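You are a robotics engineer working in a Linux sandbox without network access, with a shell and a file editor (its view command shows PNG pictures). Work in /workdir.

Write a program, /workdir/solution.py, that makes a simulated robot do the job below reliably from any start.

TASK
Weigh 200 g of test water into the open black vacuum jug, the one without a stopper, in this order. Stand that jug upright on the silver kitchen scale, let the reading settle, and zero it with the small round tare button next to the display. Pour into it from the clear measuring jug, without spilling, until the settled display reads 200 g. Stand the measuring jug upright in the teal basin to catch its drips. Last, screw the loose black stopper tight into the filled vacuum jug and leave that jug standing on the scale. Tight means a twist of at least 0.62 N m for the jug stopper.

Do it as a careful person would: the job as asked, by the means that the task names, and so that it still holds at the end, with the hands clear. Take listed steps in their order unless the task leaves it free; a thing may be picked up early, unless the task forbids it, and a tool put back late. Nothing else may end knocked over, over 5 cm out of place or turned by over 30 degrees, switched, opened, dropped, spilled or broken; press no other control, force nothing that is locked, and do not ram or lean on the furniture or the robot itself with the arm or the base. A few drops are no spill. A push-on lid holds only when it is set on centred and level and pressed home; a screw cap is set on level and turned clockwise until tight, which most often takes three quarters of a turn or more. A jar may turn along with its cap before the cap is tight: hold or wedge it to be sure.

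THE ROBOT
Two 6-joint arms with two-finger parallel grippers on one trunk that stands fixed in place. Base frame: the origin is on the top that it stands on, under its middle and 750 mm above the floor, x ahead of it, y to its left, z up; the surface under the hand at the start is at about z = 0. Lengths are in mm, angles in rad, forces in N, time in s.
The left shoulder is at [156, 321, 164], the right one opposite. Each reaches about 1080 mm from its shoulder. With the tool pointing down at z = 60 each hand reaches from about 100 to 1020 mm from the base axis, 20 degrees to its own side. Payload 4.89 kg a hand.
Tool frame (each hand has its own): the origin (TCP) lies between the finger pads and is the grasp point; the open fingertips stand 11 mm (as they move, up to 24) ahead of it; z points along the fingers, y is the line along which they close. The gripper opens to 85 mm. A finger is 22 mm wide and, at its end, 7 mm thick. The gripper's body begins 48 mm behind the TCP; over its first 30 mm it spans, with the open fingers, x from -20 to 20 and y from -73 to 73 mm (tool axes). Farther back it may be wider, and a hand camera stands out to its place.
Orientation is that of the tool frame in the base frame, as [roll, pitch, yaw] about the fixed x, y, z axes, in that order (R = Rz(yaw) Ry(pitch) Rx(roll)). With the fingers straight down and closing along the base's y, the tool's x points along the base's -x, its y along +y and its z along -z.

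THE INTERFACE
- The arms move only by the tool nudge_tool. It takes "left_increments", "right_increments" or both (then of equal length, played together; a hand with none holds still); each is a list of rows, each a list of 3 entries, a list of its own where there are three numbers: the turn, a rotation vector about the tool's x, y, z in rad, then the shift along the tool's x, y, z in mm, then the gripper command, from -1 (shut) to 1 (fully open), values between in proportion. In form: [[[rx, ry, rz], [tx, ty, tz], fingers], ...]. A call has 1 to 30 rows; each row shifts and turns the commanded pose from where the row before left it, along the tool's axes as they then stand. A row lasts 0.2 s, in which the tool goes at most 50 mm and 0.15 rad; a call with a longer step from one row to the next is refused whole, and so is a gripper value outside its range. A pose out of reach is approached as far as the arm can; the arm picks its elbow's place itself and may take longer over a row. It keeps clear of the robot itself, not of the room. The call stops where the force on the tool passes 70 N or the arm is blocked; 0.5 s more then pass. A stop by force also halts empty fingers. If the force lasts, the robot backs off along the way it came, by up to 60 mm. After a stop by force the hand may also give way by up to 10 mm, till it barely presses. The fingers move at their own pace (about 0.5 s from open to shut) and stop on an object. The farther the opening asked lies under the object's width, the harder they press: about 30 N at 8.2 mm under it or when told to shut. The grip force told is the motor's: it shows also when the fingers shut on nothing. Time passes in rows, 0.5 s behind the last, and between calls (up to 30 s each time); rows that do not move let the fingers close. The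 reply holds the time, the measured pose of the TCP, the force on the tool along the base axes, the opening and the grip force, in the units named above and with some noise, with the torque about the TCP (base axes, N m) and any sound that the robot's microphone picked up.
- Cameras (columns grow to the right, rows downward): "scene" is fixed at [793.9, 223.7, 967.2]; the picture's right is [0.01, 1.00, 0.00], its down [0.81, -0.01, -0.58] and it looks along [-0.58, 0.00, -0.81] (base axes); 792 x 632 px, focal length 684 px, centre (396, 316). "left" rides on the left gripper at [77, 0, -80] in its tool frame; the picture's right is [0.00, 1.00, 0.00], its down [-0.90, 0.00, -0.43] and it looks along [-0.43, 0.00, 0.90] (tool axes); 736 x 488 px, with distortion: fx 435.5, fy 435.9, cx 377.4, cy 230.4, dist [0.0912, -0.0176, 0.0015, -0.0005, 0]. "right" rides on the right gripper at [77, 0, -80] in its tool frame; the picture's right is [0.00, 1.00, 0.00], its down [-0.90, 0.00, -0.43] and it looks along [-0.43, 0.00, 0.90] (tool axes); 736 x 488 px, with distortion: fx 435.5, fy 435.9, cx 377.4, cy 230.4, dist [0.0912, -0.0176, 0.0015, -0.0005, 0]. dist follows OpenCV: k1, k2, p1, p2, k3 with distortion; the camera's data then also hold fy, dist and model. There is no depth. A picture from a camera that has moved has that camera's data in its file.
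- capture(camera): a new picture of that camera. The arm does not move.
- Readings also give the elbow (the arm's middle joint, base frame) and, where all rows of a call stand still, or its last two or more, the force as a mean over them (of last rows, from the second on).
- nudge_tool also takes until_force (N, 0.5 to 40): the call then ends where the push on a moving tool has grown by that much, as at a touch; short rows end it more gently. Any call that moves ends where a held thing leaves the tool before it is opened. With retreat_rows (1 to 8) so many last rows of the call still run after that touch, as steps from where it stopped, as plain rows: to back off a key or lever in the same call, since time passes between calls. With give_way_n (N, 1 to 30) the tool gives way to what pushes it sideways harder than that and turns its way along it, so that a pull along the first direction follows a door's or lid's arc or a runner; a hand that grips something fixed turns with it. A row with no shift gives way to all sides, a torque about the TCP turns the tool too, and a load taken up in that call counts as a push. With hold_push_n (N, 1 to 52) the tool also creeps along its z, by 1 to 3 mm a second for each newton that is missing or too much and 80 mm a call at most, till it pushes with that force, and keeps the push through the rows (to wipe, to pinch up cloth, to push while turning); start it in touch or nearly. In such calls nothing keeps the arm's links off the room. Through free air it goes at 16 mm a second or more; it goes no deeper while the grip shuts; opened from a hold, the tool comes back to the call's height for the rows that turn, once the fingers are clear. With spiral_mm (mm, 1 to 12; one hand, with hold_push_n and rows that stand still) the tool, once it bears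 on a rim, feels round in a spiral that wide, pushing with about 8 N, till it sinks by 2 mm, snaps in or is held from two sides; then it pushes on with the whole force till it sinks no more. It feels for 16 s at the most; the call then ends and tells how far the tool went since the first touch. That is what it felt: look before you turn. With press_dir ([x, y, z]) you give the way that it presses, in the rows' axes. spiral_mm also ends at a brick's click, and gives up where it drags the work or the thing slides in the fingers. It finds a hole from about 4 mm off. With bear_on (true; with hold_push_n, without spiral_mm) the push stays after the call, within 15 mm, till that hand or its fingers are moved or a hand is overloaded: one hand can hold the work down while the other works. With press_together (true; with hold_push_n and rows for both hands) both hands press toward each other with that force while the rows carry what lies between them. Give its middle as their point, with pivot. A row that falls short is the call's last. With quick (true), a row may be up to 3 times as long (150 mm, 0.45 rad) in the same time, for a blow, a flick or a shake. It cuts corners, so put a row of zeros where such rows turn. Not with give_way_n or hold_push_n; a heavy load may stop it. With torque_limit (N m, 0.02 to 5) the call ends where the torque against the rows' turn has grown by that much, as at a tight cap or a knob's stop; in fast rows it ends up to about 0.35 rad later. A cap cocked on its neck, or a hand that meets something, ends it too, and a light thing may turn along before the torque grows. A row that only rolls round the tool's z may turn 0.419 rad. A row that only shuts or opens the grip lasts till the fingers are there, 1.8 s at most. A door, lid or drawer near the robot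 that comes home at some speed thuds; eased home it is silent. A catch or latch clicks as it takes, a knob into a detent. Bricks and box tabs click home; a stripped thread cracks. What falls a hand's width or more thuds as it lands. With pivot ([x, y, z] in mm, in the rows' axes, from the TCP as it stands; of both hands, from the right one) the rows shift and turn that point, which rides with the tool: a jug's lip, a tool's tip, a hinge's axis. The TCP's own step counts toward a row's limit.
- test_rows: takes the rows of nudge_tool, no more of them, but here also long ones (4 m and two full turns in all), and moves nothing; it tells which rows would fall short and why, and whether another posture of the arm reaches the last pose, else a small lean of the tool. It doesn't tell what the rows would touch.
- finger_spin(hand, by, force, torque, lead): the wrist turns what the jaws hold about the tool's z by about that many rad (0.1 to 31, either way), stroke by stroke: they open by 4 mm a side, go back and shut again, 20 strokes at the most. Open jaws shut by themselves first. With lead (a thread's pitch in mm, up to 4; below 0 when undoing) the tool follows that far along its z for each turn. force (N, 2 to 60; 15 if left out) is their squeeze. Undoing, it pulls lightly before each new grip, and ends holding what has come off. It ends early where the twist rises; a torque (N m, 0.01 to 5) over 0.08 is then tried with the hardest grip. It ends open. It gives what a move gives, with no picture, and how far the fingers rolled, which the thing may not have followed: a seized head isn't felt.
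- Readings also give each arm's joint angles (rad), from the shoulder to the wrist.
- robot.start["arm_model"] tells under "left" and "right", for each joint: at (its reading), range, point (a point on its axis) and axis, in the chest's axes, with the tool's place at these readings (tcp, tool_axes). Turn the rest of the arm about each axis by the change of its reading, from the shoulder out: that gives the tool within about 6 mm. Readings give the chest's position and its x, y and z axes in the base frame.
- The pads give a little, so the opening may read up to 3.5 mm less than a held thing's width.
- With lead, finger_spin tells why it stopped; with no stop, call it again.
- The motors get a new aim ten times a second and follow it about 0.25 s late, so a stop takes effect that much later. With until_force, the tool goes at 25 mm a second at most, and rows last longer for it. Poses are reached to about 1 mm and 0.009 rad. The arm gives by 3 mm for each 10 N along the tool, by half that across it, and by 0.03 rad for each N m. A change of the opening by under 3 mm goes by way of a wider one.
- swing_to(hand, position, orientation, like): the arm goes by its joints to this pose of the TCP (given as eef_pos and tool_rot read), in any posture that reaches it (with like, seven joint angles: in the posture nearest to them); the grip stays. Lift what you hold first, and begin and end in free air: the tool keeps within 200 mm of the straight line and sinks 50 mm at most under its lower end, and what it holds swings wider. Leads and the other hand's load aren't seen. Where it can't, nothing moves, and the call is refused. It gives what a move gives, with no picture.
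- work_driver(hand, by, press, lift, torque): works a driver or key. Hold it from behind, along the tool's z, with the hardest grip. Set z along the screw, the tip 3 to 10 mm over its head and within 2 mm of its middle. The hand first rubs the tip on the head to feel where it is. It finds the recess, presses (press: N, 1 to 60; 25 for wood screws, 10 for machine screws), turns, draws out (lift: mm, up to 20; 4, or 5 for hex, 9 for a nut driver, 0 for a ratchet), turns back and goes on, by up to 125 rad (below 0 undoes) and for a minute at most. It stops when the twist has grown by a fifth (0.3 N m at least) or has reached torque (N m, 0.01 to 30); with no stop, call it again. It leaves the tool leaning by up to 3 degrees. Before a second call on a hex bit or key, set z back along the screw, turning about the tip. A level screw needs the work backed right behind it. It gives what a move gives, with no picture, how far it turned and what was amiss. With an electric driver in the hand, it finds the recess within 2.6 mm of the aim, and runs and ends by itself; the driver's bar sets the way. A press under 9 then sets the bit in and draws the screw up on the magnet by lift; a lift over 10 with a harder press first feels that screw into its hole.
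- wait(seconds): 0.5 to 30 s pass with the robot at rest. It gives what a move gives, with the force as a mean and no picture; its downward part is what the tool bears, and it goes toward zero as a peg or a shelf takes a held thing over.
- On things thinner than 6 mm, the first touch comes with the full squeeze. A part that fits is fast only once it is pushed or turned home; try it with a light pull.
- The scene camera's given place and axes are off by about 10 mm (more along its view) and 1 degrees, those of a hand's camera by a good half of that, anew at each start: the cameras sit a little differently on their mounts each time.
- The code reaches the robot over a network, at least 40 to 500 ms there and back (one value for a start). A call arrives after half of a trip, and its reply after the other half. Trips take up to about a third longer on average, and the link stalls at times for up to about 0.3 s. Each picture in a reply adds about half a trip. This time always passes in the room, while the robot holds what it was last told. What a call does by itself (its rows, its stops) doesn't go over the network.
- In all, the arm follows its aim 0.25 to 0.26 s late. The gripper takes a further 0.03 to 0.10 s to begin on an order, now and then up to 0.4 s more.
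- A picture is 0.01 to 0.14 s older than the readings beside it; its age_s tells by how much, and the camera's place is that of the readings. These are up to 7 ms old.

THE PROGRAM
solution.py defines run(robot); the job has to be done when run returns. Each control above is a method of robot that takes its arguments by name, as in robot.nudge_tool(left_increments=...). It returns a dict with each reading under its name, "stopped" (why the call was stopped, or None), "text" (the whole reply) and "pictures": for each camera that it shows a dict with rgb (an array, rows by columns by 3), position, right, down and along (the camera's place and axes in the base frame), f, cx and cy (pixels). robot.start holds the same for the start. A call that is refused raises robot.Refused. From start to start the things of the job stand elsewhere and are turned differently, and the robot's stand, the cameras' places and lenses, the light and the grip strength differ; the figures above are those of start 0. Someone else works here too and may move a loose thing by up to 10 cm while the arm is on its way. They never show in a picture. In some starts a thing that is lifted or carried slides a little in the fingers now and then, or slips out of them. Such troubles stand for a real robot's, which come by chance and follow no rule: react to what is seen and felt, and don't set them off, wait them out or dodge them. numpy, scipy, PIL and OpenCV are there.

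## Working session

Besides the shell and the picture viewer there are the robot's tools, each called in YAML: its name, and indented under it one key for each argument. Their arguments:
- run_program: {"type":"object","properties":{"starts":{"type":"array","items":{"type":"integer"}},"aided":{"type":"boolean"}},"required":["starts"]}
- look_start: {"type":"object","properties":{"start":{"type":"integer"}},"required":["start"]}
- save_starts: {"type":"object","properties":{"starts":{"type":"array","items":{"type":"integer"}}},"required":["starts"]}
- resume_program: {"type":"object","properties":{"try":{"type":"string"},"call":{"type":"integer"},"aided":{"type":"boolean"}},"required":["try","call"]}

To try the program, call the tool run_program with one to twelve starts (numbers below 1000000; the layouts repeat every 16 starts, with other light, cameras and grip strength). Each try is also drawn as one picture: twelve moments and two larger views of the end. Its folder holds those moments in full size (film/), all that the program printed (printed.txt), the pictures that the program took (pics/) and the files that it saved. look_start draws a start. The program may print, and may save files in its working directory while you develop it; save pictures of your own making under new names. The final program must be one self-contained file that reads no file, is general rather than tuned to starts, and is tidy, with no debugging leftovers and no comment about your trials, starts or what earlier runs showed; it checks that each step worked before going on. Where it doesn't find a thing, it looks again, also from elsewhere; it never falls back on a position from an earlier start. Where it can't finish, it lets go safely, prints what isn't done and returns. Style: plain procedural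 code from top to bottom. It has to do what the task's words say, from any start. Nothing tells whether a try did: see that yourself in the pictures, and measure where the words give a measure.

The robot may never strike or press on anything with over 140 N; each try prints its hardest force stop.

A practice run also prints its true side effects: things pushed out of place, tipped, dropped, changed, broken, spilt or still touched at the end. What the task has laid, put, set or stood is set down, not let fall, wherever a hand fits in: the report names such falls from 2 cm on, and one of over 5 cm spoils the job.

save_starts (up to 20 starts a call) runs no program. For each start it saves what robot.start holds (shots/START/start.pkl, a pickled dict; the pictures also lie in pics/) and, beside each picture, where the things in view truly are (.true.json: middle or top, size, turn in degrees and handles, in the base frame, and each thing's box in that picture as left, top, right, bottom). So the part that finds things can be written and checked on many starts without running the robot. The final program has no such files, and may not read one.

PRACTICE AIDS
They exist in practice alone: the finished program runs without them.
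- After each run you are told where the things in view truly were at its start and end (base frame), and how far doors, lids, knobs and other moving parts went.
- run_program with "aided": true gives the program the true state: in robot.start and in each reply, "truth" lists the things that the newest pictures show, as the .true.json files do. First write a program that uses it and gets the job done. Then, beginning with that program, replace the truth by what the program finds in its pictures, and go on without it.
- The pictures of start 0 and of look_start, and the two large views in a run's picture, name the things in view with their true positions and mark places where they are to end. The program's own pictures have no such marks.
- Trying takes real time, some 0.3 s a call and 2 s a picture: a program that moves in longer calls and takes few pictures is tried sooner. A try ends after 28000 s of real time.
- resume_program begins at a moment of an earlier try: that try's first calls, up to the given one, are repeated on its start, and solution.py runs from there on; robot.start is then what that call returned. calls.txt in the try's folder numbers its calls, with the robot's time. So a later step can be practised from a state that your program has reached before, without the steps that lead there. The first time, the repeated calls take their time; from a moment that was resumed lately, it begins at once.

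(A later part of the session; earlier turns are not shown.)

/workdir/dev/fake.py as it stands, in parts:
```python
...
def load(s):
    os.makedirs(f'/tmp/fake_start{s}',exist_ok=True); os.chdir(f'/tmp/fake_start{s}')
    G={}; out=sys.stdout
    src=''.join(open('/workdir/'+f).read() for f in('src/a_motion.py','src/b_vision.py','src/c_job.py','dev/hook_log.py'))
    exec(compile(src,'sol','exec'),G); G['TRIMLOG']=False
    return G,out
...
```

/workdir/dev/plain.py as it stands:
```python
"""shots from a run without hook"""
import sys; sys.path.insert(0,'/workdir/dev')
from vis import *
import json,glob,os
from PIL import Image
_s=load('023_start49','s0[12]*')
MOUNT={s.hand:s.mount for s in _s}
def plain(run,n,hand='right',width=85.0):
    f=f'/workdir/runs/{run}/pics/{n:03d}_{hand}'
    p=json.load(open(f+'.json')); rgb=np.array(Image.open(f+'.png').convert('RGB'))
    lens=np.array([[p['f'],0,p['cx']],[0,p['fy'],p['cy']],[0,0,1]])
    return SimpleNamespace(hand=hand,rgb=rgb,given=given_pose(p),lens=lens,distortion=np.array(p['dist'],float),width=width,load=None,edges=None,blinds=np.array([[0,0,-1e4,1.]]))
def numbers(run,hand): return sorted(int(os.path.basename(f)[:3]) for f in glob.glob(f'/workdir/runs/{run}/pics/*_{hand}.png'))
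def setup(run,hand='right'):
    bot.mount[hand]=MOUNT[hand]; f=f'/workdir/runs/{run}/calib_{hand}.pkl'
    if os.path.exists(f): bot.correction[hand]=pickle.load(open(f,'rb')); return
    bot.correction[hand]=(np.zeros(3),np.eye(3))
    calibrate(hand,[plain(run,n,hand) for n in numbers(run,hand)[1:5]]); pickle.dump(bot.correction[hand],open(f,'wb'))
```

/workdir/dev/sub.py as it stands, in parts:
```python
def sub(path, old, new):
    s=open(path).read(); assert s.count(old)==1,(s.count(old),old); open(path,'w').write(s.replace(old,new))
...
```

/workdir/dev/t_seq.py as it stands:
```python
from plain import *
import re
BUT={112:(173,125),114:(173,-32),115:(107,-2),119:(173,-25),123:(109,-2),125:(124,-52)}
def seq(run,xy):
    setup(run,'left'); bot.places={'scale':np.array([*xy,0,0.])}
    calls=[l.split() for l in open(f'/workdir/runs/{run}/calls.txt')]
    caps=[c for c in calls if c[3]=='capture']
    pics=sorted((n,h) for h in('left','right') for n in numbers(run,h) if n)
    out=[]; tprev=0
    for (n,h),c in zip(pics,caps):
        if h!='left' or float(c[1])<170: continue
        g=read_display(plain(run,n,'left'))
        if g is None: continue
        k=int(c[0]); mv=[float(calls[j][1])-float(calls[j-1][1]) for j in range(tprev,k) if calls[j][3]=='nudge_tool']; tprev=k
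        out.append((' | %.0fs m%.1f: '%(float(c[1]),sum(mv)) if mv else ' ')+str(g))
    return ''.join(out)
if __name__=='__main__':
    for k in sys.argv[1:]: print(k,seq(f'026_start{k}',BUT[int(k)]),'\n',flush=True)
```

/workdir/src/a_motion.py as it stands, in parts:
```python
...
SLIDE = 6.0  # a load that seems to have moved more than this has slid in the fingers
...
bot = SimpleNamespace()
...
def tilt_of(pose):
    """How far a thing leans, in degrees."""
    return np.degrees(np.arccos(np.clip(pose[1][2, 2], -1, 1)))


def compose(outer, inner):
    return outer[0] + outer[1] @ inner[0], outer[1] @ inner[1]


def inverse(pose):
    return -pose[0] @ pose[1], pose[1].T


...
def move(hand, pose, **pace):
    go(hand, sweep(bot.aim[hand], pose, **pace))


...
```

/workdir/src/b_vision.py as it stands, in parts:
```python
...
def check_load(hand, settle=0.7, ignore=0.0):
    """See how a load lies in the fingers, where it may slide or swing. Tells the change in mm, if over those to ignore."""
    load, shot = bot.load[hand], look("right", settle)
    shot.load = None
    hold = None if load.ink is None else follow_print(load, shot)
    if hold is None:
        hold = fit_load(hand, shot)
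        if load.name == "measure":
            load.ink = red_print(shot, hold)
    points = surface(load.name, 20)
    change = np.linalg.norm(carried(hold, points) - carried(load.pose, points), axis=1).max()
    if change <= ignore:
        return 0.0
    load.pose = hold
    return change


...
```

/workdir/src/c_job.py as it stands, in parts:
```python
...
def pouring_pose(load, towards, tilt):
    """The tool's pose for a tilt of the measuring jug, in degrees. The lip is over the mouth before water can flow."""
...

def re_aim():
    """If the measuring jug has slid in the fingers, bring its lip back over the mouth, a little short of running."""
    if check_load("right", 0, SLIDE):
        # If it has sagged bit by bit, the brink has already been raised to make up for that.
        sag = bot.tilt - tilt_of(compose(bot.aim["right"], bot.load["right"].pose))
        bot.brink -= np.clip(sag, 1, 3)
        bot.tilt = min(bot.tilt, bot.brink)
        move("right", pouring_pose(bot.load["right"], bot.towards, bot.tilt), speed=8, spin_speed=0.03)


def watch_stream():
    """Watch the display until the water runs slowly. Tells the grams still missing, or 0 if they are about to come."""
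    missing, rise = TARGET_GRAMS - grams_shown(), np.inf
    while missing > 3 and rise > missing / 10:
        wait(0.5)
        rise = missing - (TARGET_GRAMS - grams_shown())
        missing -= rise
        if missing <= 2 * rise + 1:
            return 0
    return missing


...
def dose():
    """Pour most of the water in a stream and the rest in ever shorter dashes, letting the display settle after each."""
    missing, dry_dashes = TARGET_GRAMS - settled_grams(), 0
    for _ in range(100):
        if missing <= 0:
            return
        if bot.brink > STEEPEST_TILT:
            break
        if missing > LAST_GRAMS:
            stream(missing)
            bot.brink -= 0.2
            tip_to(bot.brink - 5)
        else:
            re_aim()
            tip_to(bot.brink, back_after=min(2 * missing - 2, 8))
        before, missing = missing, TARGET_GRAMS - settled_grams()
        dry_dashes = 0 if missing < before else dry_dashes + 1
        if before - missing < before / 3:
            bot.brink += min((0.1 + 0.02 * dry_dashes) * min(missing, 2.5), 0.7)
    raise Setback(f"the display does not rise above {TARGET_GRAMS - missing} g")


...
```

```bash
cd /workdir; cat src/a_motion.py; cat dev/sub.py; cat dev/play3.py; cat dev/fakeall.sh; cat dev/hook_log.py
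```

```text
"""Weigh 200 g of water into the open vacuum jug and screw its stopper in.

Lengths are in mm and angles in rad. The place of a thing is [x, y, z, heading]: the
middle of its foot, and the way that its handle points (the scale: away from its display).
A pose is a pair of a position and a rotation matrix.
"""
from contextlib import suppress
from functools import cache, partial
from itertools import combinations, product
from types import SimpleNamespace

import cv2
import numpy as np
from numpy import cos, pi, radians, sin
from scipy.optimize import least_squares, minimize
from scipy.signal import fftconvolve
from scipy.spatial import cKDTree
from scipy.spatial.distance import cdist
from scipy.spatial.transform import Rotation

TARGET_GRAMS = 200
FINAL_TORQUE = 0.85  # N m: with a margin over the 0.62 that counts as tight
LIGHT_PUSH = 8.0  # N
READY_TILT, DRY_TILT, STEEPEST_TILT = 20.0, 47.0, 85.0  # degrees; the measuring jug does not run up to the second
GRAMS_A_DEGREE, LAST_GRAMS = 21.0, 9
STEEPEST_LEAN = 45.0  # degrees that the hand may lean as it sets something down

UP = np.array([0.0, 0.0, 1.0])
BENCH = (60, 700), (-560, 720)
BRACKET = (-80, -25, 95), (72, 25, 112)  # on the robot's mast
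EQUIPMENT = 370.0, 415.0, 410.0  # tall equipment may stand ahead of this point, to its left and below it
NEARBY, FAR = 15.0, 130.0
SLIDE = 6.0  # a load that seems to have moved more than this has slid in the fingers
TRIES = 5
OPEN, HANDLE_OPENING, SHUT = 85.0, 55.0, 0.0
CARRYING = {"speed": 22.0, "spin_speed": 0.08}
ORIGIN, NOTHING = np.zeros(4), np.zeros((0, 4))
JOINTS = [0, 1, 3, 4, 5, 6]
UPPER_ARM = 9  # so many balls stand for it
USUAL_POSTURE = np.array([0.0, -0.4, 0.0, 1.6, 1.2, pi / 2, 0.0])
REST = {"left": np.array([540.0, 200.0, 520.0]), "right": np.array([540.0, -215.0, 470.0])}
WATCH = np.array([600.0, -250.0, 520.0])  # from here the right camera sees the scale while the left hand is over it

# Views of the bench that keep the shoulders from swinging over it: the point looked at, heading and pitch in degrees.
OVERVIEWS = {
    "left": [((490, 260), 0, 70), ((265, 270), 0, 80), ((280, 350), 90, 70), ((300, 70), -90, 70)],
    "right": [((490, -180), 0, 70), ((265, -150), 0, 80), ((330, -20), 90, 72), ((330, -280), -90, 70)],
}

WORDS = {"jug": "vacuum jug", "measure": "measuring jug", "basin": "basin", "stopper": "stopper",
         "stack": "stack of jug bases", "scale": "scale"}

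# Round things as (radius, height) outlines and rings that show clearly; handles as middle lines and half sizes.
OUTLINE = {
    "jug": [(61, 0), (66, 20), (67.5, 50), (62, 100), (53, 150), (46, 170), (37, 189), (39, 195), (30, 200)],
    "measure": [(48.5, 0), (60, 145)],
    "basin": [(78, 0), (110, 56)],
    "stopper": [(27, 0), (35.5, 15), (35.5, 24), (20, 30), (1, 33)],
    "stack": [(60, 0), (60, 108), (1, 108)],
}
RINGS = {
    "jug": [(38, 198.5), (30, 199.5)],
    "measure": [(59.5, 146), (48.5, 0.5), (41.5, 15)],
    "basin": [(110.5, 53)],
    "stopper": [(34.5, 24)],
    "stack": [(56.5, 108), (39, 79), (52, 82), (31.5, 84)],
    "scale": [(8.5, 20.5)],
}
HANDLE = {
    "jug": [(40, 193), (55, 193), (70, 186), (85, 170), (97, 148), (101, 122), (97, 95), (88, 73), (70, 52)],
    "measure": [(61, 134), (80, 134), (90, 130), (95, 120), (95, 30)],
}
# How well a picture must fit to count, and the height and distance at which a thing is looked at.
GOOD_FIT = {"jug": 0.27, "measure": 0.29, "basin": 0.45, "stopper": 0.38, "stack": 0.42, "scale": 0.42}
GOOD_HOLD, SURE_HOLD, SURE_PRINT = {"jug": 0.25, "measure": 0.35}, 0.5, 0.6
SIGHT = {"jug": (190, 270), "measure": (80, 350), "basin": (30, 420), "stopper": (20, 350), "scale": (20, 380)}
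HANDLE_HALVES = {"jug": np.array([4.5, 10.5, 4.5]), "measure": np.array([6.0, 10.5, 6.5])}
JUG_TOP, JUG_SPOUT = 200.0, 60.0
BASIN_FLOOR = 4.0
STOPPER_GRIP = 32.0
MEASURE_LIP = np.array([-71.0, 0.0, 145.0])
MEASURE_HINGE = np.array([74.0, 0.0, 131.0])  # it swings about this point between the pads
MEASURE_FOOT, MEASURE_RIM = 48.5, (58.0, 59.9)
# The red ticks on the measuring jug: height, and the angles in degrees from the handle at which each begins and ends.
TICKS = [(67.7, -110.5, -93), (81.5, -110.5, -100.5), (95.2, -110.5, -93), (108.7, -110.5, -100.5), (122, -110.5, -93)]

# The scale's own frame has its origin under the tare button.
BUTTON = np.array([0.0, 0.0, 21.0])
PAN = np.array([85.0, 52.0, 18.0])
PLATE, PLATE_HALVES = np.array([67.0, 52.0, 18.0]), (89.2, 79.2)
DISPLAY, DISPLAY_HALVES = np.array([0.0, 52.0, 18.5]), (11.8, 29.8)

# The display's type: the ten digits and the "g", each ten columns wide.
TYPE = [
    "   ....      ...      .....     ..++.        ...   .++...+.    ....   ..+++..+.   ..++..    .....             ",
    " .+####+    .###.    .#####+   .#####+.     .###.  +######+   +####+  +########. .######.  .#####+            ",
    " +##++##.  +####.   .###++##. .###++##+     +###.  ###.....  .##++##. .+++++###. ###..+#+  ###.+##.           ",
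    " ##.  +#+ .++.##.   .##.  +#+ .##.  +#+    .####   ##.       ##+  ...       +#+ .##.  .## .##.  +#+   .... .. ",
    ".##.  .##  . .##.    .    +#+       +#+   .#++##   ##.      .##.           .#+  .##.  .#+ .##   .##  .###++##.",
    ".##   .##     ##.        .##.      .##.   +#..##   ######+  .##.+++.      .##.   .##..##. .##   .##  ##+  +##.",
    ".##   .##.    ##.       .+#+     .###.   .#+ .##   ####+##+ .#######.     +#+     #####+  .##+  +##..##.   ##.",
    ".##   .##.    ##.      .##+      .+##+. .#+  .##   .+.  .##..##+  +##    .##.    +##..+#.  +###+###..##    +#.",
    ".##   .##     ##.     .##+          +#+ +#+  .##.        ##..##.  .##.   +##    .##.  .##.  .++..## .##    +#.",
    " ##.  .#+     ##.    .##+      .    .##.#########+       ##..##.   ##.   ##+    .##    ##.      .#+ .##    +#.",
    " +#.  +#+     ##.    ##+      .##.  .## .+++++##+. ++.  .##. +#.  .##   .##.    .##.  .##. ..   +#.  ##.  .##.",
    " .##++##   ..+##+.. .###++++.  ###++##+      .##   ###++##+  .##++##+   .##      ##+..##+  +##++#+   +##+++##.",
    "  .####.   +######+ .#######+  .+####+        #+   .+####+    .####+    .#+      .+####+    +###+     ++++.+#.",
    "    ..                            ..                  ..         .                  ..        .            +#.",
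    "                                                                                                     .+.   ## ",
]

# The hand as balls (x, y, z, radius) in the tool frame: palm, side box, camera and body.
HAND_BALLS = np.array([(0, 0, -70, 24), (-34, 0, -92, 21), (-34, 0, -108, 21), (82, 0, -98, 21), (55, 0, -113, 14),
                       (0, 0, -130, 40), (0, 0, -165, 40), (0, 0, -200, 40)], float)

bot = SimpleNamespace()


class Setback(Exception):
    """Something did not go as planned."""


# ---------------------------------------------------------------- geometry

def heading(angle):
    return np.array([cos(angle), sin(angle), 0.0])


def unit(vector):
    return vector / np.linalg.norm(vector)


def turn(vector):
    return cv2.Rodrigues(np.asarray(vector, float))[0]


def turn_vector(matrix):
    return cv2.Rodrigues(matrix)[0].ravel()


def wrap(angle):
    return (angle + pi) % (2 * pi) - pi


def frame(place):
    return place[:3], turn(UP * place[3])


def place_of(pose):
    return np.r_[pose[0], np.arctan2(pose[1][1, 0], pose[1][0, 0])]


def tilt_of(pose):
    """How far a thing leans, in degrees."""
    return np.degrees(np.arccos(np.clip(pose[1][2, 2], -1, 1)))


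def compose(outer, inner):
    return outer[0] + outer[1] @ inner[0], outer[1] @ inner[1]


def inverse(pose):
    return -pose[0] @ pose[1], pose[1].T


def carried(pose, points):
    """Points given in a pose's own frame, in the frame around it."""
    return np.asarray(points, float) @ pose[1].T + pose[0]


def seen_from(pose, points):
    return (points - pose[0]) @ pose[1]


def on_thing(place, points):
    return carried(frame(place), points)


def tool_axes(camera_side, lean=0.0, lean_to=0.0):
    """Fingers down, the camera towards one heading and the wrist leaning towards another."""
    return turn(heading(lean_to + pi / 2) * lean) @ turn(UP * camera_side) @ np.diag([1.0, -1.0, -1.0])


def backed_off(pose, distance):
    return pose[0] - distance * pose[1][:, 2], pose[1]


def raised(pose, height):
    return pose[0] + height * UP, pose[1]


def along_line(corners, step):
    """Evenly spaced points on a line through the corners."""
    corners = np.asarray(corners, float)
    length = np.r_[0, np.cumsum(np.linalg.norm(np.diff(corners, axis=0), axis=1))]
    marks = np.linspace(0, length[-1], int(length[-1] / step) + 2)
    return np.stack([np.interp(marks, length, column) for column in corners.T], axis=1)


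def ring(radius, height, step):
    angles = np.linspace(-pi, pi, int(2 * pi * radius / step) + 3, endpoint=False)
    return np.stack([radius * cos(angles), radius * sin(angles), np.full(len(angles), height)], axis=1)


def block(low, high, step=12):
    grid = np.meshgrid(*[np.linspace(a, b, int((b - a) / step) + 2) for a, b in zip(low, high)])
    return np.stack(grid, axis=-1).reshape(-1, 3)


@cache
def surface(name, step=12):
    """Points on a thing, in its own frame."""
    if name == "scale":
        return block(PLATE - (*PLATE_HALVES, 0), PLATE + (*PLATE_HALVES, 0))
    parts = [ring(radius, height, step) for radius, height in along_line(OUTLINE[name], step)]
    if name in HANDLE:
        line = along_line(HANDLE[name], step)
        parts += [np.stack([line[:, 0] + 5, np.full(len(line), side), line[:, 1] + 3], axis=1) for side in (-10, 10)]
        parts.append([(-JUG_SPOUT, 0, JUG_TOP)] if name == "jug" else [MEASURE_LIP])
    return np.vstack(parts)


def sweep(start, end, laps=0, speed=40.0, spin_speed=0.13):
    """Poses, one a row, that ease from start to end; laps adds whole turns about the vertical."""
    change = end[1] @ start[1].T
    quaternion = Rotation.from_matrix(change).as_quat()
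    spin = wrap(2 * np.arctan2(quaternion[2], quaternion[3]))
    tilt = turn_vector(turn(-spin * UP) @ change)
    spin -= laps * np.copysign(2 * pi, spin)
    effort = max(np.linalg.norm(end[0] - start[0]) / speed, np.hypot(spin, np.linalg.norm(tilt)) / spin_speed)
    shares = (1 - cos(np.linspace(0, pi, int(1.6 * effort) + 2)[1:])) / 2
    return [(start[0] + s * (end[0] - start[0]), turn(spin * s * UP) @ turn(tilt * s) @ start[1]) for s in shares]


def route(stations, laps=0, **pace):
    """Sweeps through the stations; the laps go to the leg that turns most."""
    legs = list(zip(stations, stations[1:]))
    main = np.argmax([np.linalg.norm(a[1] - b[1]) for a, b in legs])
    return [pose for k, (a, b) in enumerate(legs) for pose in sweep(a, b, laps * (k == main), **pace)]


# ---------------------------------------------------------------- reach and clearance

def skeleton(hand, angles):
    """Points on the joints' axes, these axes and the tool's pose, for given joint angles."""
    model = bot.arms[hand]
    rotation, shift = bot.chest
    points, axes = [], []
    for joint in JOINTS:
        points.append(rotation @ model["point"][joint] + shift)
        axes.append(rotation @ model["axis"][joint])
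        step = turn(axes[-1] * (angles[joint] - model["at"][joint]))
        rotation, shift = step @ rotation, step @ (shift - points[-1]) + points[-1]
    return np.array(points), np.array(axes), (rotation @ model["tcp"] + shift, rotation @ model["tool_axes"].T)


def posture(hand, pose, angles, limits=True):
    """The joint angles near the given ones that reach the pose, or None."""
    angles = np.array(angles, float)
    for _ in range(30):
        points, axes, (position, rotation) = skeleton(hand, angles)
        error = np.r_[(pose[0] - position) / 300, turn_vector(pose[1] @ rotation.T)]
        if np.abs(error).max() < 0.004:
            low, high = bot.arms[hand]["range"][JOINTS].T
            free = np.all((angles[JOINTS] > low + 0.1) & (angles[JOINTS] < high - 0.1))
            return angles if not limits or (free and angles[3] > 0.3 and sin(angles[5]) > 0.25) else None
        jacobian = np.c_[np.cross(axes, position - points) / 300, axes].T
        step = np.linalg.solve(jacobian.T @ jacobian + 1e-4 * np.eye(6), jacobian.T @ error)
        angles[JOINTS] += step / max(1.0, np.abs(step).max() / 0.4)
    return None


def arm_balls(hand, angles):
    """The arm's links as balls (x, y, z, radius), from the shoulder to the flange."""
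    base, shoulder, elbow, forearm_end, wrist, flange = skeleton(hand, angles)[0]
    outer_elbow = elbow + 0.95 * (shoulder - base)
    links = [(shoulder, outer_elbow, 85, UPPER_ARM), (outer_elbow, elbow, 75, 3), (elbow, forearm_end, 70, 9),
             (forearm_end, wrist, 55, 4), (wrist, flange, 50, 3)]
    return np.vstack([np.c_[np.linspace(a, b, count), np.full(count, radius)] for a, b, radius, count in links])


def fingertip(opening):
    """How far the fingertips stand ahead of the TCP."""
    return np.interp(opening, [0, 30, 55, 71, 85], [23, 23, 20, 16.5, 11])


def hand_balls(hand, pose, load=None):
    """A hand at a pose, with the points of its load, as balls in the base frame."""
    half, tip, load = width(hand) / 2, fingertip(width(hand)), load or bot.load[hand]
    finger = np.array([(0, half + 2, tip - 10, 12), (0, half + 4, tip - 30, 13), (0, 0.7 * half + 16, tip - 52, 17),
                       (0, 0.28 * half + 41, -64, 21)])
    points = carried(load.pose, surface(load.name, 20)) if load else np.zeros((0, 3))
    balls = np.vstack([HAND_BALLS, finger, finger * (1, -1, 1, 1), np.c_[points, np.zeros(len(points))]])
    return np.c_[carried(pose, balls[:, :3]), balls[:, 3]]


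def gaps_between(balls, others):
    return cdist(balls[:, :3], others[:, :3]) - balls[:, 3:] - others[:, 3]


def obstacles(ignore=()):
    """The robot's mast and feet and the things found so far, as a tree of points."""
    parts = [block(*BRACKET)]
    parts += [ring(45 if z < 95 else 15, z, 12) for z in range(0, 900, 15)]
    for model in bot.arms.values():
        foot = (bot.chest[0] @ model["point"][0] + bot.chest[1]) * (1, 1, 0)
        parts += [ring(75, z, 15) + foot for z in range(0, 60, 15)]
    ignore = [*ignore, *(load.name for load in bot.load.values() if load)]
    parts += [on_thing(place, surface(name)) for name, place in bot.places.items() if name not in ignore]
    return cKDTree(np.vstack(parts))


def clearance(hand, poses, room, load=None, angles=None, other=None):
    """The least gap that hand, arm and load leave along the poses; far below zero if out of reach."""
    angles = joint_angles(hand) if angles is None else angles
    if other is None:
        idle = "right" if hand == "left" else "left"
        other = np.vstack([arm_balls(idle, joint_angles(idle)), hand_balls(idle, bot.aim[idle])])
    least = np.inf
    for pose in poses:
        angles = posture(hand, pose, angles)
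        if angles is None:
            return -1000.0
        arm, grasping = arm_balls(hand, angles), hand_balls(hand, pose, load)
< truncated lines 325-421 >
...30):
        start, part = bot.aim[hand], poses[first:first + 30]
        bot.reply = bot.robot.nudge_tool(**increments(hand, part), **options)
        last = bot.aim[hand] = part[-1]
        if "out of reach" in bot.reply["text"]:
            bot.aim[hand] = measured(hand)
            raise Setback(f"the {hand} arm fell short")
        if bot.reply["stopped"] or "hold_push_n" in options:
            straight = np.allclose(start[1], last[1], atol=1e-4) and "hold_push_n" not in options
            bot.aim[hand] = (measured(hand)[0], last[1]) if straight else measured(hand)
        if bot.reply["stopped"]:
            return bot.reply["stopped"]
    return None


def go(hand, poses):
    """Play poses that lie in free air."""
    why = follow(hand, poses)
    if why:
        raise Setback(f"the {hand} arm was stopped on its way ({why})")


def move(hand, pose, **pace):
    go(hand, sweep(bot.aim[hand], pose, **pace))


def feel(hand, pose, force, step=4.0):
    """Go straight towards the pose until the push has grown by force. Tells whether it touched."""
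    start = bot.aim[hand][0]
    count = int(np.linalg.norm(pose[0] - start) / step) + 1
    return bool(follow(hand, [(p, pose[1]) for p in np.linspace(start, pose[0], count + 1)[1:]], until_force=force))


def trim(hand, pose, tolerance=0.8):
    """Correct the small error with which a pose has been reached."""
    for _ in range(3):
        wait(0.5)
        position, rotation = bot.aim[hand] = measured(hand)
        if np.linalg.norm(position - pose[0]) < tolerance and np.linalg.norm(turn_vector(rotation.T @ pose[1])) < 0.008:
            break
        move(hand, pose)
    bot.aim[hand] = pose


def set_fingers(hand, opening):
    """Open or shut the fingers, and tell the width at which they stand."""
    bot.opening[hand] = opening
    follow(hand, [bot.aim[hand]] * 2)
    return width(hand)


def travel(hand, pose, least=-4.0, **pace):
    """Go to a pose by a way that keeps clear of everything known: straight, or up, across and down."""
    start, room = bot.aim[hand], obstacles()
    ways = [[start, pose]]
    for height in (280, 360, 440, 520):
        if height > min(start[0][2], pose[0][2]):
            ways.append([start] + [raised(end, max(0, height - end[0][2])) for end in (start, pose)] + [pose])
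    middle = (start[0] + pose[0]) / 2
    ways += [[start, (np.array([x, middle[1], max(middle[2], 430)]), start[1]), pose] for x in (260, 380)]

    def rate(poses):
        free = clearance(hand, poses[::2] + poses[-1:], room)
        return free if free < least or in_reach(hand, poses) else -1000.0

    go(hand, roomiest((route(way, laps, **pace) for way in ways for laps in (0, 1)), rate, least=least))


def try_travel(hand, pose):
    """Travel to a pose if there is a clear way. Tells whether the hand got there."""
    try:
        travel(hand, pose, least=min(8.0, clearance(hand, [bot.aim[hand]], obstacles()) - 3))
    except Setback:
        if bot.reply["stopped"]:
            raise
        return False
    return True


def rest(hand, other=None):
    """Withdraw a hand; if the balls that the other arm will take up are given, so as to leave room for them."""
    room, goal = obstacles(), (REST[hand], tool_axes(pi))
    if other is not None:
        options = [(goal[0] + (x, y, 0), goal[1]) for x, y in ((0, 0), (-80, 0), (-160, 0), (-40, 70), (-80, 130))]
        goal = roomiest(options, lambda pose: room_at(hand, [pose], room, other=other), 35)
    travel(hand, goal)


def get_ready(hand):
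    """Bring the arm from its start, high over the bench, to its resting pose in the usual posture."""
    goal = (REST[hand], tool_axes(pi))
    start = bot.aim[hand]
    high = raised(start, max(0, goal[0][2] + 20 - start[0][2]))
    poses = route([start, high, (np.array([goal[0][0], high[0][1], high[0][2]]), high[1]), goal])
    usual, angles = posture(hand, goal, USUAL_POSTURE), joint_angles(hand)
    for pose in poses:
        angles = None if angles is None else posture(hand, pose, angles)
    if angles is not None and np.abs(angles - usual).max() < 0.1:
        go(hand, poses)
        return
    angles = joint_angles(hand)
    for between in np.linspace(angles, usual, int(np.abs(usual - angles).max() / 0.5) + 2)[1:]:
        position, rotation = skeleton(hand, between)[2]
        bot.reply = bot.robot.swing_to(hand=hand, position=position.tolist(), like=between.tolist(),
                                       orientation=Rotation.from_matrix(rotation).as_euler("xyz").tolist())
        if bot.reply["stopped"]:
            raise Setback(f"the {hand} arm could not swing into its working posture")
    bot.aim[hand] = measured(hand)
    trim(hand, goal)


def given_pose(picture):
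    """The camera's place and axes as the robot tells them."""
    axes = np.stack([picture[key] for key in ("right", "down", "along")], axis=1)
    return np.array(picture["position"], float), Rotation.from_matrix(axes).as_matrix()


def connect(robot):
    start = bot.reply = robot.start
    bot.robot = robot
    bot.arms = {hand: {key: np.array(value, float) for key, value in model.items()}
                for hand, model in start["arm_model"].items()}
    bot.chest = np.array(start["chest axes"], float).T, np.array(start["chest position"], float)
    bot.aim = {hand: measured(hand) for hand in REST}
    bot.opening = {hand: OPEN for hand in REST}
    bot.places = {}
    bot.corner = np.array(EQUIPMENT)
    bot.aslant = None  # the vacuum jug's pose, if it leans
    bot.tare_pressed = False
    bot.brink = DRY_TILT  # the tilt at which the water is thought to begin to run
    bot.screwed = 0.0  # how far the stopper has turned freely
    bot.load = {hand: None for hand in REST}
    bot.mount = {hand: compose(inverse(bot.aim[hand]), given_pose(start["pictures"][hand])) for hand in REST}
    bot.correction = {hand: (np.zeros(3), np.eye(3)) for hand in REST}


def sub(path, old, new):
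    s=open(path).read(); assert s.count(old)==1,(s.count(old),old); open(path,'w').write(s.replace(old,new))
A,B,C='/workdir/src/a_motion.py','/workdir/src/b_vision.py','/workdir/src/c_job.py'
from fit3 import *
def play(k,s,p,u,dwell,inc,N=12000,e0=(-.6,.7)):
    e=rng.uniform(*e0,N); m=rng.choice([1,2,3,4,4,5,5,6,6,7,7],N); w=rng.uniform(0,1,N); acc=rng.uniform(0,u or 1e-9,N); dry=np.zeros(N); cnt=np.zeros(N)
    for it in range(120):
        m0=m.copy()
        for mm in range(1,8):
            i=np.flatnonzero(m0==mm)
            if not len(i): continue
            y=k*np.interp(e[i]+rng.normal(0,s,len(i)),E,table(dwell(mm),p,.15,5))
            if u: acc[i]+=y; y=np.floor(acc[i]/u)*u; acc[i]-=y
            w[i]+=y; n=np.floor(w[i]).astype(int); w[i]-=n; dry[i]=np.where(n>0,0,dry[i]+1); m[i]-=n; cnt[i]+=1
            e[i]+=-y/21+inc(mm,n,dry[i])
    return '%.1f%% n %.0f/%.0f'%(100*(m!=0).mean(),cnt.mean(),np.percentile(cnt,95))
old=lambda m,n,d:np.where(n<m/3,np.minimum((.1+.02*d)*np.minimum(m-n,2.5),.7),0)
S={'now (no creep)':(lambda m:min(2*m-2,8),old)}
for a,b,c in ((.05,.005,3),(.04,.004,3),(.03,.004,4),(.07,.005,2)):
  for dn,dw in (('2m-2',lambda m:min(2*m-2,8)),('3m-3',lambda m:min(3*m-3,12)),('m-1',lambda m:m-1)):
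    S[f'dry only {a},{b},{c} {dn}']=(dw,lambda m,n,d,a=a,b=b,c=c:np.where(n==0,(a+b*d)*min(m,c),0))
  S[f'<m/3 {a},{b},{c} 2m-2']=(lambda m:min(2*m-2,8),lambda m,n,d,a=a,b=b,c=c:np.where(n<m/3,(a+b*d)*np.minimum(m-n,c),0))
  S[f'dry+back {a},{b},{c} 2m-2']=(lambda m:min(2*m-2,8),lambda m,n,d,a=a,b=b,c=c:np.where(n==0,(a+b*d)*min(m,c),-.1*(n>1)))
M=[(2,.12,1.5,0),(2,.12,2.5,0),(1,.22,2.5,0),(2,.12,1.5,.5),(2,.18,2.5,.5)]
if __name__=='__main__':
  for n,s in list(S.items())[int(sys.argv[1])::2]: print('%-32s'%n,' | '.join('%-14s'%play(*a,*s) for a in M),flush=True)
cd /workdir; (python3 dev/fake.py 0 1 2 3 4 5 6 7 > /tmp/f1.txt 2>&1 &  python3 dev/fake.py 8 9 10 11 12 13 14 15 > /tmp/f2.txt 2>&1; wait); cat /tmp/f1.txt /tmp/f2.txt | cut -c1-620


# ======== DEV HOOK (logging only; perception is the real one) ========
import sys, os, pickle, re, traceback, time as _time
bot.ocr = []; bot.q = (0, 0, (np.zeros(3), np.eye(3)))
class Peek(dict):
    def __getitem__(s, k):
        L = sys._getframe(1).f_locals
        if 'best' in L and 'fit' in L:
            bot.q = L['score'](L['best'])[1], 0, L['best']; p = carried(L['load'].pose, surface(k, 20)); bot.change = np.linalg.norm(carried(L['best'], p)-p, axis=1).max()
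            if bot.q[0] < dict.__getitem__(s, k): say('LOW hold', k, bot.q[0])
        return dict.__getitem__(s, k)
GOOD_HOLD = Peek(GOOD_HOLD)
sys.stdout = open("log.txt", "w", buffering=1)
np.set_printoptions(precision=2, suppress=True, linewidth=200)
TRUE = {}
def true_place(name):
    key = {'jug': 'vacuum jug', 'measure': 'measuring jug', 'basin': 'plastic basin', 'stopper': 'jug stopper', 'scale': 'kitchen scale tare button', 'stack': 'jug base'}[name]
    t = TRUE.get(key)
    if name == 'basin' and 'basin' in TRUE: return np.r_[TRUE['basin']['top'][:2], 0, 0]
    if t is None: return None
    c = np.array(t['centre'], float); a = radians(t.get('yaw', 0)); z = t.get('foot_top_z', [0])[0]
    if name == 'jug': return np.r_[(c+19*heading(a))[:2], z, wrap(a+pi)]
    if name == 'measure': return np.r_[(c-15*heading(a))[:2], z, a]
    if name == 'scale': return np.r_[c[:2], 0, radians(TRUE.get('kitchen scale pan', TRUE.get('kitchen scale', {'yaw': -90}))['yaw']+90)]
    return np.r_[c[:2], z if name == 'stopper' else 0, 0]
def say(*a): print('%d %.0fs' % (bot.robot.n, bot.reply['time']), *a)
def who(k=2):
    f = sys._getframe(k); L = []
    while f and len(L) < 3 and f.f_code.co_name not in ('run', '<module>'):
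        if not f.f_code.co_name.startswith(('w_', '<')): L.append(f.f_code.co_name)
        f = f.f_back
    return '<'.join(L)
class Spy:
    def __init__(s, robot): s.r = robot; s.start = robot.start; s.Refused = robot.Refused; s.note(robot.start); s.n = 0
    def note(s, r):
        for t in r.get('truth', []): TRUE[t['name']] = t
        s.last = r.get('truth', [])
        return r
    def __getattr__(s, k):
        def w_call(**kw):
            s.n += 1
            r = s.note(getattr(s.r, k)(**kw))
            if r.get('stopped') and 'as much as was asked' not in r['stopped']: say('   STOP', who(), r['stopped'][:300])
            h = [l for l in r.get('text', '').split('\n') if l.startswith('heard') or 'out of reach' in l or 'fall short' in l]
            if h: say('   ', h, who())
            return r
        return w_call
def wrapped(name):
    def deco(f):
        old = globals()[name]
        def w_f(*a, **k): return f(old, *a, **k)
        f.__code__ = f.__code__.replace(co_name='w_'+name); globals()[name] = w_f
    return deco
@wrapped('look')
def _(old, hand, *a):
    shot = old(hand, *a)
    d = dict(vars(shot)); d.update(v2=True, truth=dict(TRUE), seen=[t['name'] for t in bot.robot.last], places={n: true_place(n) for n in WORDS}, believed=dict(bot.places),
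        mount=bot.mount[hand], correction=bot.correction[hand], rgb=cv2.imencode('.png', shot.rgb)[1], load=shot.load and dict(vars(shot.load)), tilt=getattr(bot, 'tilt', 0))
    w = who().split('<'); f = sys._getframe(2); nm = f.f_locals.get('name', '')
    pickle.dump(d, open('s%03d_%s_%s.pkl' % (bot.robot.n, hand[0], '_'.join([w[0], nm] if nm else w[:2])), 'wb'))
    return shot
@wrapped('calibrate')
def _(old, hand, shots):
    old(hand, shots); say('calib', hand, len(shots), bot.correction[hand][0], 500*turn_vector(bot.correction[hand][1]))
@wrapped('best_place')
def _(old, name, shots, last=None, reach=None):
    p, q = old(name, shots, last, reach); t = true_place(name); e = ''
    if t is not None:
        e = p-t; e[3] = np.degrees(wrap(e[3])) if name in ('jug', 'measure', 'scale') else 0; e = 'err %s' % np.round(e, 1)
    say('place', name, who(), len(shots), reach, np.round(np.r_[p[:3], np.degrees(p[3])], 1), 'q %.2f' % q, e, 'LOW' if q < GOOD_FIT[name] else '')
    return p, q
@wrapped('check_load')
def _(old, hand, *a, **k):
    c = old(hand, *a, **k); l = bot.load[hand]; P = compose(measured(hand), l.pose); t = TRUE.get(WORDS[l.name] if l.name != 'stopper' else 'jug stopper'); e = ''
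    if t: e = 'err %s tilt %.1f true %s' % (np.round(carried(P, {'measure': (15, 0, 72.5), 'jug': (19, 0, 100), 'stopper': (0, 0, 16.5)}[l.name])-t['centre'], 1), np.degrees(np.arccos(min(1, P[1][2, 2]))), t['tilt'])
    say('load', l.name, who(), 'change %.1f%s' % (bot.change, '' if c else '-'), 'q %.2f' % bot.q[0], np.round(bot.q[2][0], 1), '%.1f' % np.degrees(turn_vector(bot.q[2][1])[1]), 'w', width(hand), e)
    return c
@wrapped('grams_shown')
def _(old):
    g = old(); say('grams', g, 'tilt %.2f' % getattr(bot, 'tilt', 0), 'brink %.2f' % bot.brink, 'real %.2f' % (np.degrees(np.arccos(min(1, compose(measured('right'), bot.load['right'].pose)[1][2, 2]))) if bot.load['right'] else 0), 'ocr', np.round(bot.ocr[-1][1:], 2) if bot.ocr else '')
    return g
@wrapped('set_fingers')
def _(old, hand, o):
    w = old(hand, o)
    if o == SHUT: say('shut', hand, who(), w, reading(hand, 'force'))
    return w
@wrapped('weight')
def _(old, hand):
    w = old(hand); say('weight', hand, w); return w
@wrapped('feel')
def _(old, hand, pose, *a):
    r = old(hand, pose, *a)
    if r: say('touch', hand, who(), measured(hand)[0], 'short by', measured(hand)[0]-pose[0], reading(hand, 'force'))
    return r
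@wrapped('trim')
def _(old, hand, pose, *a):
    n, e0 = bot.robot.n, measured(hand)[0]-bot.aim[hand][0]; old(hand, pose, *a)
    if TRIMLOG: say('trim', who(), bot.robot.n-n, e0, measured(hand)[0]-pose[0])
@wrapped('follow')
def _(old, hand, poses, **k):
    r = old(hand, poses, **k)
    if np.linalg.norm(measured(hand)[0]-bot.aim[hand][0]) > 8 or (r and 'as much as was asked' not in r): say('   OFF', who(), len(poses), measured(hand)[0], bot.aim[hand][0], joint_angles(hand), [l for l in bot.reply.get('text', '').split('\n') if not l.startswith(('left_', 'right_', 'chest', 'time', 'truth'))][:4])
    if 'torque_limit' in k: say('turn q7 %.2f' % joint_angles(hand)[6], measured(hand)[0]-in_mouth(0, 0)[:3]-STOPPER_GRIP*UP, reading(hand, 'force'), reading(hand, 'torque'), 'R', reading('right', 'force'), reading('right', 'torque'), 'lim %.2f' % k['torque_limit'])
    return r
@wrapped('roomiest')
def _(old, options, rate, enough=15.0, least=-4.0):
    seen = []
    def w_r(o):
        seen.append(rate(o)); return seen[-1]
    try: return old(options, w_r, enough, least)
    finally:
        if max(seen) < enough or len(seen) > 14: say('   room', who(), len(seen), '%.0f' % max(seen))
TRIMLOG = False
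@wrapped('run')
def _(old, robot):
    try: old(Spy(robot))
    except Exception: traceback.print_exc(file=sys.stdout)
    say('end')
@wrapped('follow')
def _(old, hand, poses, **k):
    p = measured(hand)[0]; r = old(hand, poses, **k)
    if 'press_dir' in k: say('ROLL from', p, 'asked', poses[-1][0]-poses[0][0], 'went', measured(hand)[0]-p, reading(hand, 'force'), reading(hand, 'torque'), r)
    return r
```

```bash
cd /workdir; cat > /tmp/e1.py <<'EOF'
exec(open('/workdir/dev/sub.py').read())
s=open(C).read()
i=s.index('def re_aim():'); j=s.index('def watch_stream():')
s=s[:i]+'''def re_aim():
    """Make up for how the measuring jug has crept in the fingers. After a slide, stay a little short of running."""
    if check_load("right", 0) > SLIDE:
        bot.brink -= 0.5
        bot.tilt = min(bot.tilt, bot.brink)
    pose = pouring_pose(bot.load["right"], bot.towards, bot.tilt)
    if np.linalg.norm(pose[0] - bot.aim["right"][0]) > 2 or tilt_of(compose(inverse(pose), bot.aim["right"])) > 1:
        move("right", pose, speed=8, spin_speed=0.03)


'''+s[j:]
open(C,'w').write(s)
sub(C,'if missing <= 2 * rise + 1:','if missing <= 2 * rise + 3:')
sub(C,'back_after=min(2 * missing - 2, 8))','back_after=min(2 * missing - 2, 12))')
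sub(C,'''        if before - missing < before / 3:
            bot.brink += min((0.1 + 0.02 * dry_dashes) * min(missing, 2.5), 0.7)
''','''        if before - missing < before / 4:
            bot.brink += min(0.03 + 0.004 * dry_dashes, 0.1) * min(missing, 4)
''')
sub(B,'"""See how a load lies in the fingers, where it may slide or swing. Tells the change in mm, if over those to ignore."""','"""See how a load lies in the fingers, where it may slide or swing. Tells the change in mm, unless it is ignored."""')
EOF
python3 /tmp/e1.py; awk 'length>120{print FILENAME": "FNR}' src/*.py; bash dev/build.sh; python3 dev/unused.py; cat dev/build.sh; sed -n 1,200p dev/fake.py
```

```text
unused globals ['run']
bot attrs ['Refused', 'aim', 'arms', 'aslant', 'brink', 'chest', 'corner', 'correction', 'load', 'mount', 'opening', 'places', 'reply', 'robot', 'screwed', 'start', 'tare_pressed', 'tilt', 'towards']
#!/bin/bash
cd /workdir; cat src/a_motion.py src/b_vision.py src/c_job.py "$@" > solution.py; python3 -c "import ast;ast.parse(open('solution.py').read())"
# offline kinematic stand-in: perfect motion and perception, no physics; checks planning on all layouts
import sys, pickle, json, os, time, io, numpy as np
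from scipy.spatial.transform import Rotation as Rot
def load(s):
    os.makedirs(f'/tmp/fake_start{s}',exist_ok=True); os.chdir(f'/tmp/fake_start{s}')
    G={}; out=sys.stdout
    src=''.join(open('/workdir/'+f).read() for f in('src/a_motion.py','src/b_vision.py','src/c_job.py','dev/hook_log.py'))
    exec(compile(src,'sol','exec'),G); G['TRIMLOG']=False
    return G,out
class Fake:
    Refused=RuntimeError
    def __init__(s,G,k):
        s.G=G; d=pickle.load(open(f'/workdir/shots/{k}/start.pkl','rb')); s.start=d; s.r=dict(d); s.r['pictures']={}; s.r['stopped']=None
        T={}
        for c in ['scene','left','right']:
            for t in json.load(open(f'/workdir/shots/{k}/pics/000_{c}.true.json'))['things']: T[t['name']]=t
        b=np.array(T['kitchen scale tare button']['centre'])+[67,52,0]
        T['jug stopper']=dict(name='jug stopper',centre=b+[10,-160,0],foot_top_z=[0,33])
        T['jug base']=dict(name='jug base',centre=b+[0,-300,0])
        s.T=T; d['truth']=list(T.values()); s.pose={h:(np.array(d[h+'_eef_pos']),Rot.from_euler('xyz',d[h+'_tool_rot']).as_matrix()) for h in('left','right')}
        s.turned=0; s.g=0; s.tight={}
    def rep(s,t=0,stop=None):
        s.r['time']+=t+.25
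        for h,(p,R) in s.pose.items():
            s.r[h+'_eef_pos']=p.tolist(); s.r[h+'_tool_rot']=Rot.from_matrix(R).as_euler('xyz').tolist(); s.r[h+'_mean force']=[0,0,-5]
        s.r["truth"]=[]; return dict(s.r,stopped=stop,text="")
    def nudge_tool(s,**kw):
        G=s.G; bot=G['bot']; n=0; st=[]; f=sys._getframe(1)
        while f: st.append(f.f_code.co_name); f=f.f_back
        for h in s.pose:
            for rv,t,g in kw.get(h+'_increments',[]):
                assert np.linalg.norm(t)<=50 and np.linalg.norm(rv)<=0.15,(rv,t); n+=1
                p,R=s.pose[h]; p=p+R@t; R=R@Rot.from_rotvec(rv).as_matrix(); w=42.5*(g+1)
                if w==0: w=s.r[h+'_width'] if 'set_fingers' not in st else 0 if 'zero_scale' in st else 78 if 'stand_jug_on_scale' in st else 71 if 'take_stopper' in st or h=='left' else 21.6
                s.r[h+'_width']=w; L=bot.load[h]
                if 'until_force' in kw and L:
                    floor={'jug':18,'measure':4,'stopper':207}[L.name] if 'clear_hands' not in st else 0
                    if G['compose']((p,R),L.pose)[0][2]<floor-.5: return s.rep(n*.2+.5,'as much as was asked')
                if 'torque_limit' in kw:
                    s.turned+=rv[2]; p=p-[0,0,rv[2]*.64]
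                    if s.turned>6.5: return s.rep(n*.2+.5,'torque grew as much as was asked')
                s.pose[h]=(p,R)
                q=G['posture'](h,(p,R),s.r[h+'_joint angles'],False)
                if q is None or G['posture'](h,(p,R),q) is None: print('UNREACH',h,p,q,st[3:7])
                if q is not None: s.r[h+'_joint angles']=q.tolist(); s.audit(h,q,st)
        return s.rep(n*.2+.5)
    def swing_to(s,hand,position,orientation,like):
        s.pose[hand]=(np.array(position),Rot.from_euler('xyz',orientation).as_matrix()); s.r[hand+'_joint angles']=like; s.audit(hand,np.array(like),['survey']); print('SWING',np.round(position)); return s.rep(2)
    def audit(s,h,q,st):
        G=s.G; bot=G['bot']; B=G['arm_balls'](h,q); L=[l.name for l in bot.load.values() if l]
        step=[x for x in st if x in [f.__name__ for _,f in G['STEPS']]+['clear_hands']][0]
        for n in ('jug','stack','measure'):
            if n in L: continue
            P=G['on_thing'](bot.places.get(n,G['true_place'](n)),G['surface'](n,20))
            d=(np.linalg.norm(B[:,None,:3]-P[None],axis=2).min(1)-B[:,3]); k=(step,h[0],n)
            if d.min()<12 and d.min()<s.tight.get(k,(99,))[0]: s.tight[k]=(round(d.min()),int(d.argmin()))
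        d=np.hypot(B[:,0],B[:,1])-B[:,3]-14; k=(step,h[0],'mast')
        if d.min()<12 and d.min()<s.tight.get(k,(99,))[0]: s.tight[k]=(round(d.min()),int(d.argmin()))
    def test_rows(s,**kw):
        assert all(len(v)<=30 for v in kw.values()); return dict(text='ok')
    def wait(s,seconds): return s.rep(seconds)
def stub(G,F,moves={}):
    bot=G['bot']
    def locate(name,shots,reach=None):
        if name not in bot.places: bot.places[name]=G['true_place'](name)+moves.get(name,0)
        if reach==G['FAR'] and len(shots)<2 and 'find' in G['who'](1): print('ONE VIEW',name)
        return True
    def grams():
        if not bot.tare_pressed: return 500
        F.g=max(F.g,int((bot.brink-55)*19)); return F.g
    from types import SimpleNamespace as NS
    G.update(locate=locate,look=lambda h,s=.7:(s and G['wait'](s),NS(hand=h))[1],calibrate=lambda h,s:None,check_load=lambda h,s=0,ignore=0:0,edge_marks=lambda s,l,*a:(0,999),grams_shown=grams)
if __name__=='__main__':
    for k in map(int,sys.argv[1:]):
        G,out=load(k); t=time.time(); F=Fake(G,k); stub(G,F)
        G['run'](F); sys.stdout=out
        import re
        L=[re.sub(r'^\d+ \d+s +','',l.strip()) if ' end' not in l else l.strip() for l in open('log.txt') if not re.search(r's (shut|touch|weight|turn)',l)]
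        print('==',k,'%.0fs'%(time.time()-t),' | '.join(L).replace('room ','').replace('travel<try_travel','tt'),'TIGHT',F.tight,flush=True)
```

```bash
cd /workdir; cat > /tmp/e2.py <<'EOF'
exec(open('/workdir/dev/sub.py').read())
sub(C,' > 2 or tilt_of(compose(inverse(pose), bot.aim["right"])) > 1:',' > 2:')
EOF
python3 /tmp/e2.py; bash dev/build.sh; time bash dev/fakeall.sh | cut -c1-260
```

```text
== 0 8s zero_scale 41 21 | The job is done. | 277 493s end TIGHT {}
== 1 8s tt<find 12 -59 | tt<find 12 -92 | zero_scale 57 18 | rest<insert_stopper 5 23 | The job is done. | 282 495s end TIGHT {('stand_jug_on_scale', 'l', 'jug'): (9, 0)}
== 2 8s zero_scale 60 14 | The job is done. | 293 518s end TIGHT {('zero_scale', 'l', 'jug'): (10, 20), ('pour', 'r', 'stack'): (10, 0)}
== 3 9s tt<stand_jug_on_scale 8 12 | travel<rest<stand_jug_on_scale 8 11 | zero_scale 60 7 | The job is done. | 304 543s end TIGHT {('survey', 'l', 'jug'): (12, 0), ('stand_jug_on_scale', 'r', 'stack'): (6, 0), ('zero_scale', 'l', 'jug'): (7, 20), ('pour', 'r'
== 4 8s zero_scale 41 16 | rest<insert_stopper 5 21 | The job is done. | 279 504s end TIGHT {('survey', 'l', 'jug'): (6, 0), ('zero_scale', 'l', 'jug'): (11, 20)}
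== 5 8s tt<find 12 -38 | tt<find 12 -76 | zero_scale 59 18 | The job is done. | 281 518s end TIGHT {('stand_jug_on_scale', 'l', 'jug'): (9, 0)}
== 6 8s zero_scale 60 14 | The job is done. | 279 505s end TIGHT {}
== 7 10s plan_jug_move<stand_jug_on_scale 61 20 | zero_scale 60 14 | The job is done. | 293 521s end TIGHT {('zero_scale', 'l', 'jug'): (11, 20)}
== 8 9s SWING [ 63. 796. 569.] | SWING [-83. 545. 662.] | SWING [ -9. 270. 683.] | SWING [243. 126. 633.] | SWING [540. 200. 520.] | zero_scale 60 10 | The job is done. | 309 540s end TIGHT {('zero_scale', 'l', 'jug'): (4, 20)}
== 9 7s zero_scale 41 21 | The job is done. | 279 503s end TIGHT {}
== 10 7s zero_scale 44 18 | The job is done. | 274 491s end TIGHT {}
== 11 9s tt<find 12 -13 | tt<find 12 -81 | travel<rest<stand_jug_on_scale 8 15 | zero_scale 60 7 | The job is done. | 302 542s end TIGHT {('stand_jug_on_scale', 'r', 'stack'): (7, 0), ('zero_scale', 'l', 'jug'): (7, 20), ('pour', 'r', 'stack'): (9, 0)}
== 12 8s zero_scale 57 18 | rest<insert_stopper 5 28 | tt<find 14 14 | The job is done. | 283 510s end TIGHT {}
== 13 10s tt<find 12 13 | zero_scale 60 12 | travel<pour 14 15 | The job is done. | 313 549s end TIGHT {('survey', 'r', 'stack'): (11, 0), ('zero_scale', 'l', 'jug'): (4, 20), ('pour', 'r', 'stack'): (8, 0)}
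== 14 9s tt<find 12 1 | zero_scale 60 12 | rest<zero_scale 5 12 | travel<zero_scale 14 12 | travel<face_display<zero_scale 14 14 | The job is done. | 294 528s end TIGHT {('zero_scale', 'l', 'jug'): (4, 20), ('pour', 'r', 'stack'): (9, 0)}
== 15 9s zero_scale 60 14 | rest<insert_stopper 5 17 | tt<find 14 5 | tt<find 14 9 | travel<take_stopper<insert_stopper 14 13 | The job is done. | 286 510s end TIGHT {('insert_stopper', 'r', 'mast'): (10, 24)}
real	1m10.322s
user	2m15.207s
sys	0m0.422s
```

```bash
cd /workdir; bash dev/build.sh; cp solution.py dev/solution_034.py; rm -rf dev/src_old_8; cp -r src dev/src_old_8; cat dev/t_seq2.py; cat dev/t_final.py; ls runs | tail -5
```

```text
from t_seq import *
B={137:(173,110),138:(173,80),140:(99,148),143:(78,148),146:(173,-32),147:(107,-2)}
for k,xy in B.items(): print(k,seq(f'033_start{k}',xy),'\n',flush=True)
"""contact sheet: last display picture of the pour + end view, for hookless runs"""
from plain import *
import cv2, re
from PIL import Image
def last_display(run,xy):
    setup(run,'left'); bot.places={'scale':np.array([*xy,0,0.])}
    best=None
    for n in sorted(numbers(run,'left'))[::-1]:
        if not n: continue
        s=plain(run,n,'left'); g=read_display(s)
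        if g is not None and 150<g<225: return n,g,s
def sheet(batch,B,out):
    tiles=[]
    for k,xy in B.items():
        run=f'{batch}_start{k}'
        n,g,s=last_display(run,xy)
        im=np.array(Image.open(f'/workdir/runs/{run}/pics/{n:03d}_left.png').convert('RGB'))
        film=np.array(Image.open(f'/workdir/runs/{run}/film.png').convert('RGB'))[600:,60:580]
        a=cv2.resize(im,(600,400)); cv2.putText(a,f'{k} pic {n}',(5,25),0,.8,(255,255,0),2)
        tiles.append(np.hstack([a,film])); print(k,n,g)
    for i in range(0,len(tiles),3): Image.fromarray(np.vstack(tiles[i:i+3])).save(f'{out}_{i//3}.png')
if __name__=='__main__':
    sheet('032',{128:(173,125),126:(145,-102),129:(109,148),132:(116,148),133:(173,17),136:(133,-2)},'/workdir/dev/final032')
033_start138
033_start140
033_start143
033_start146
033_start147
```

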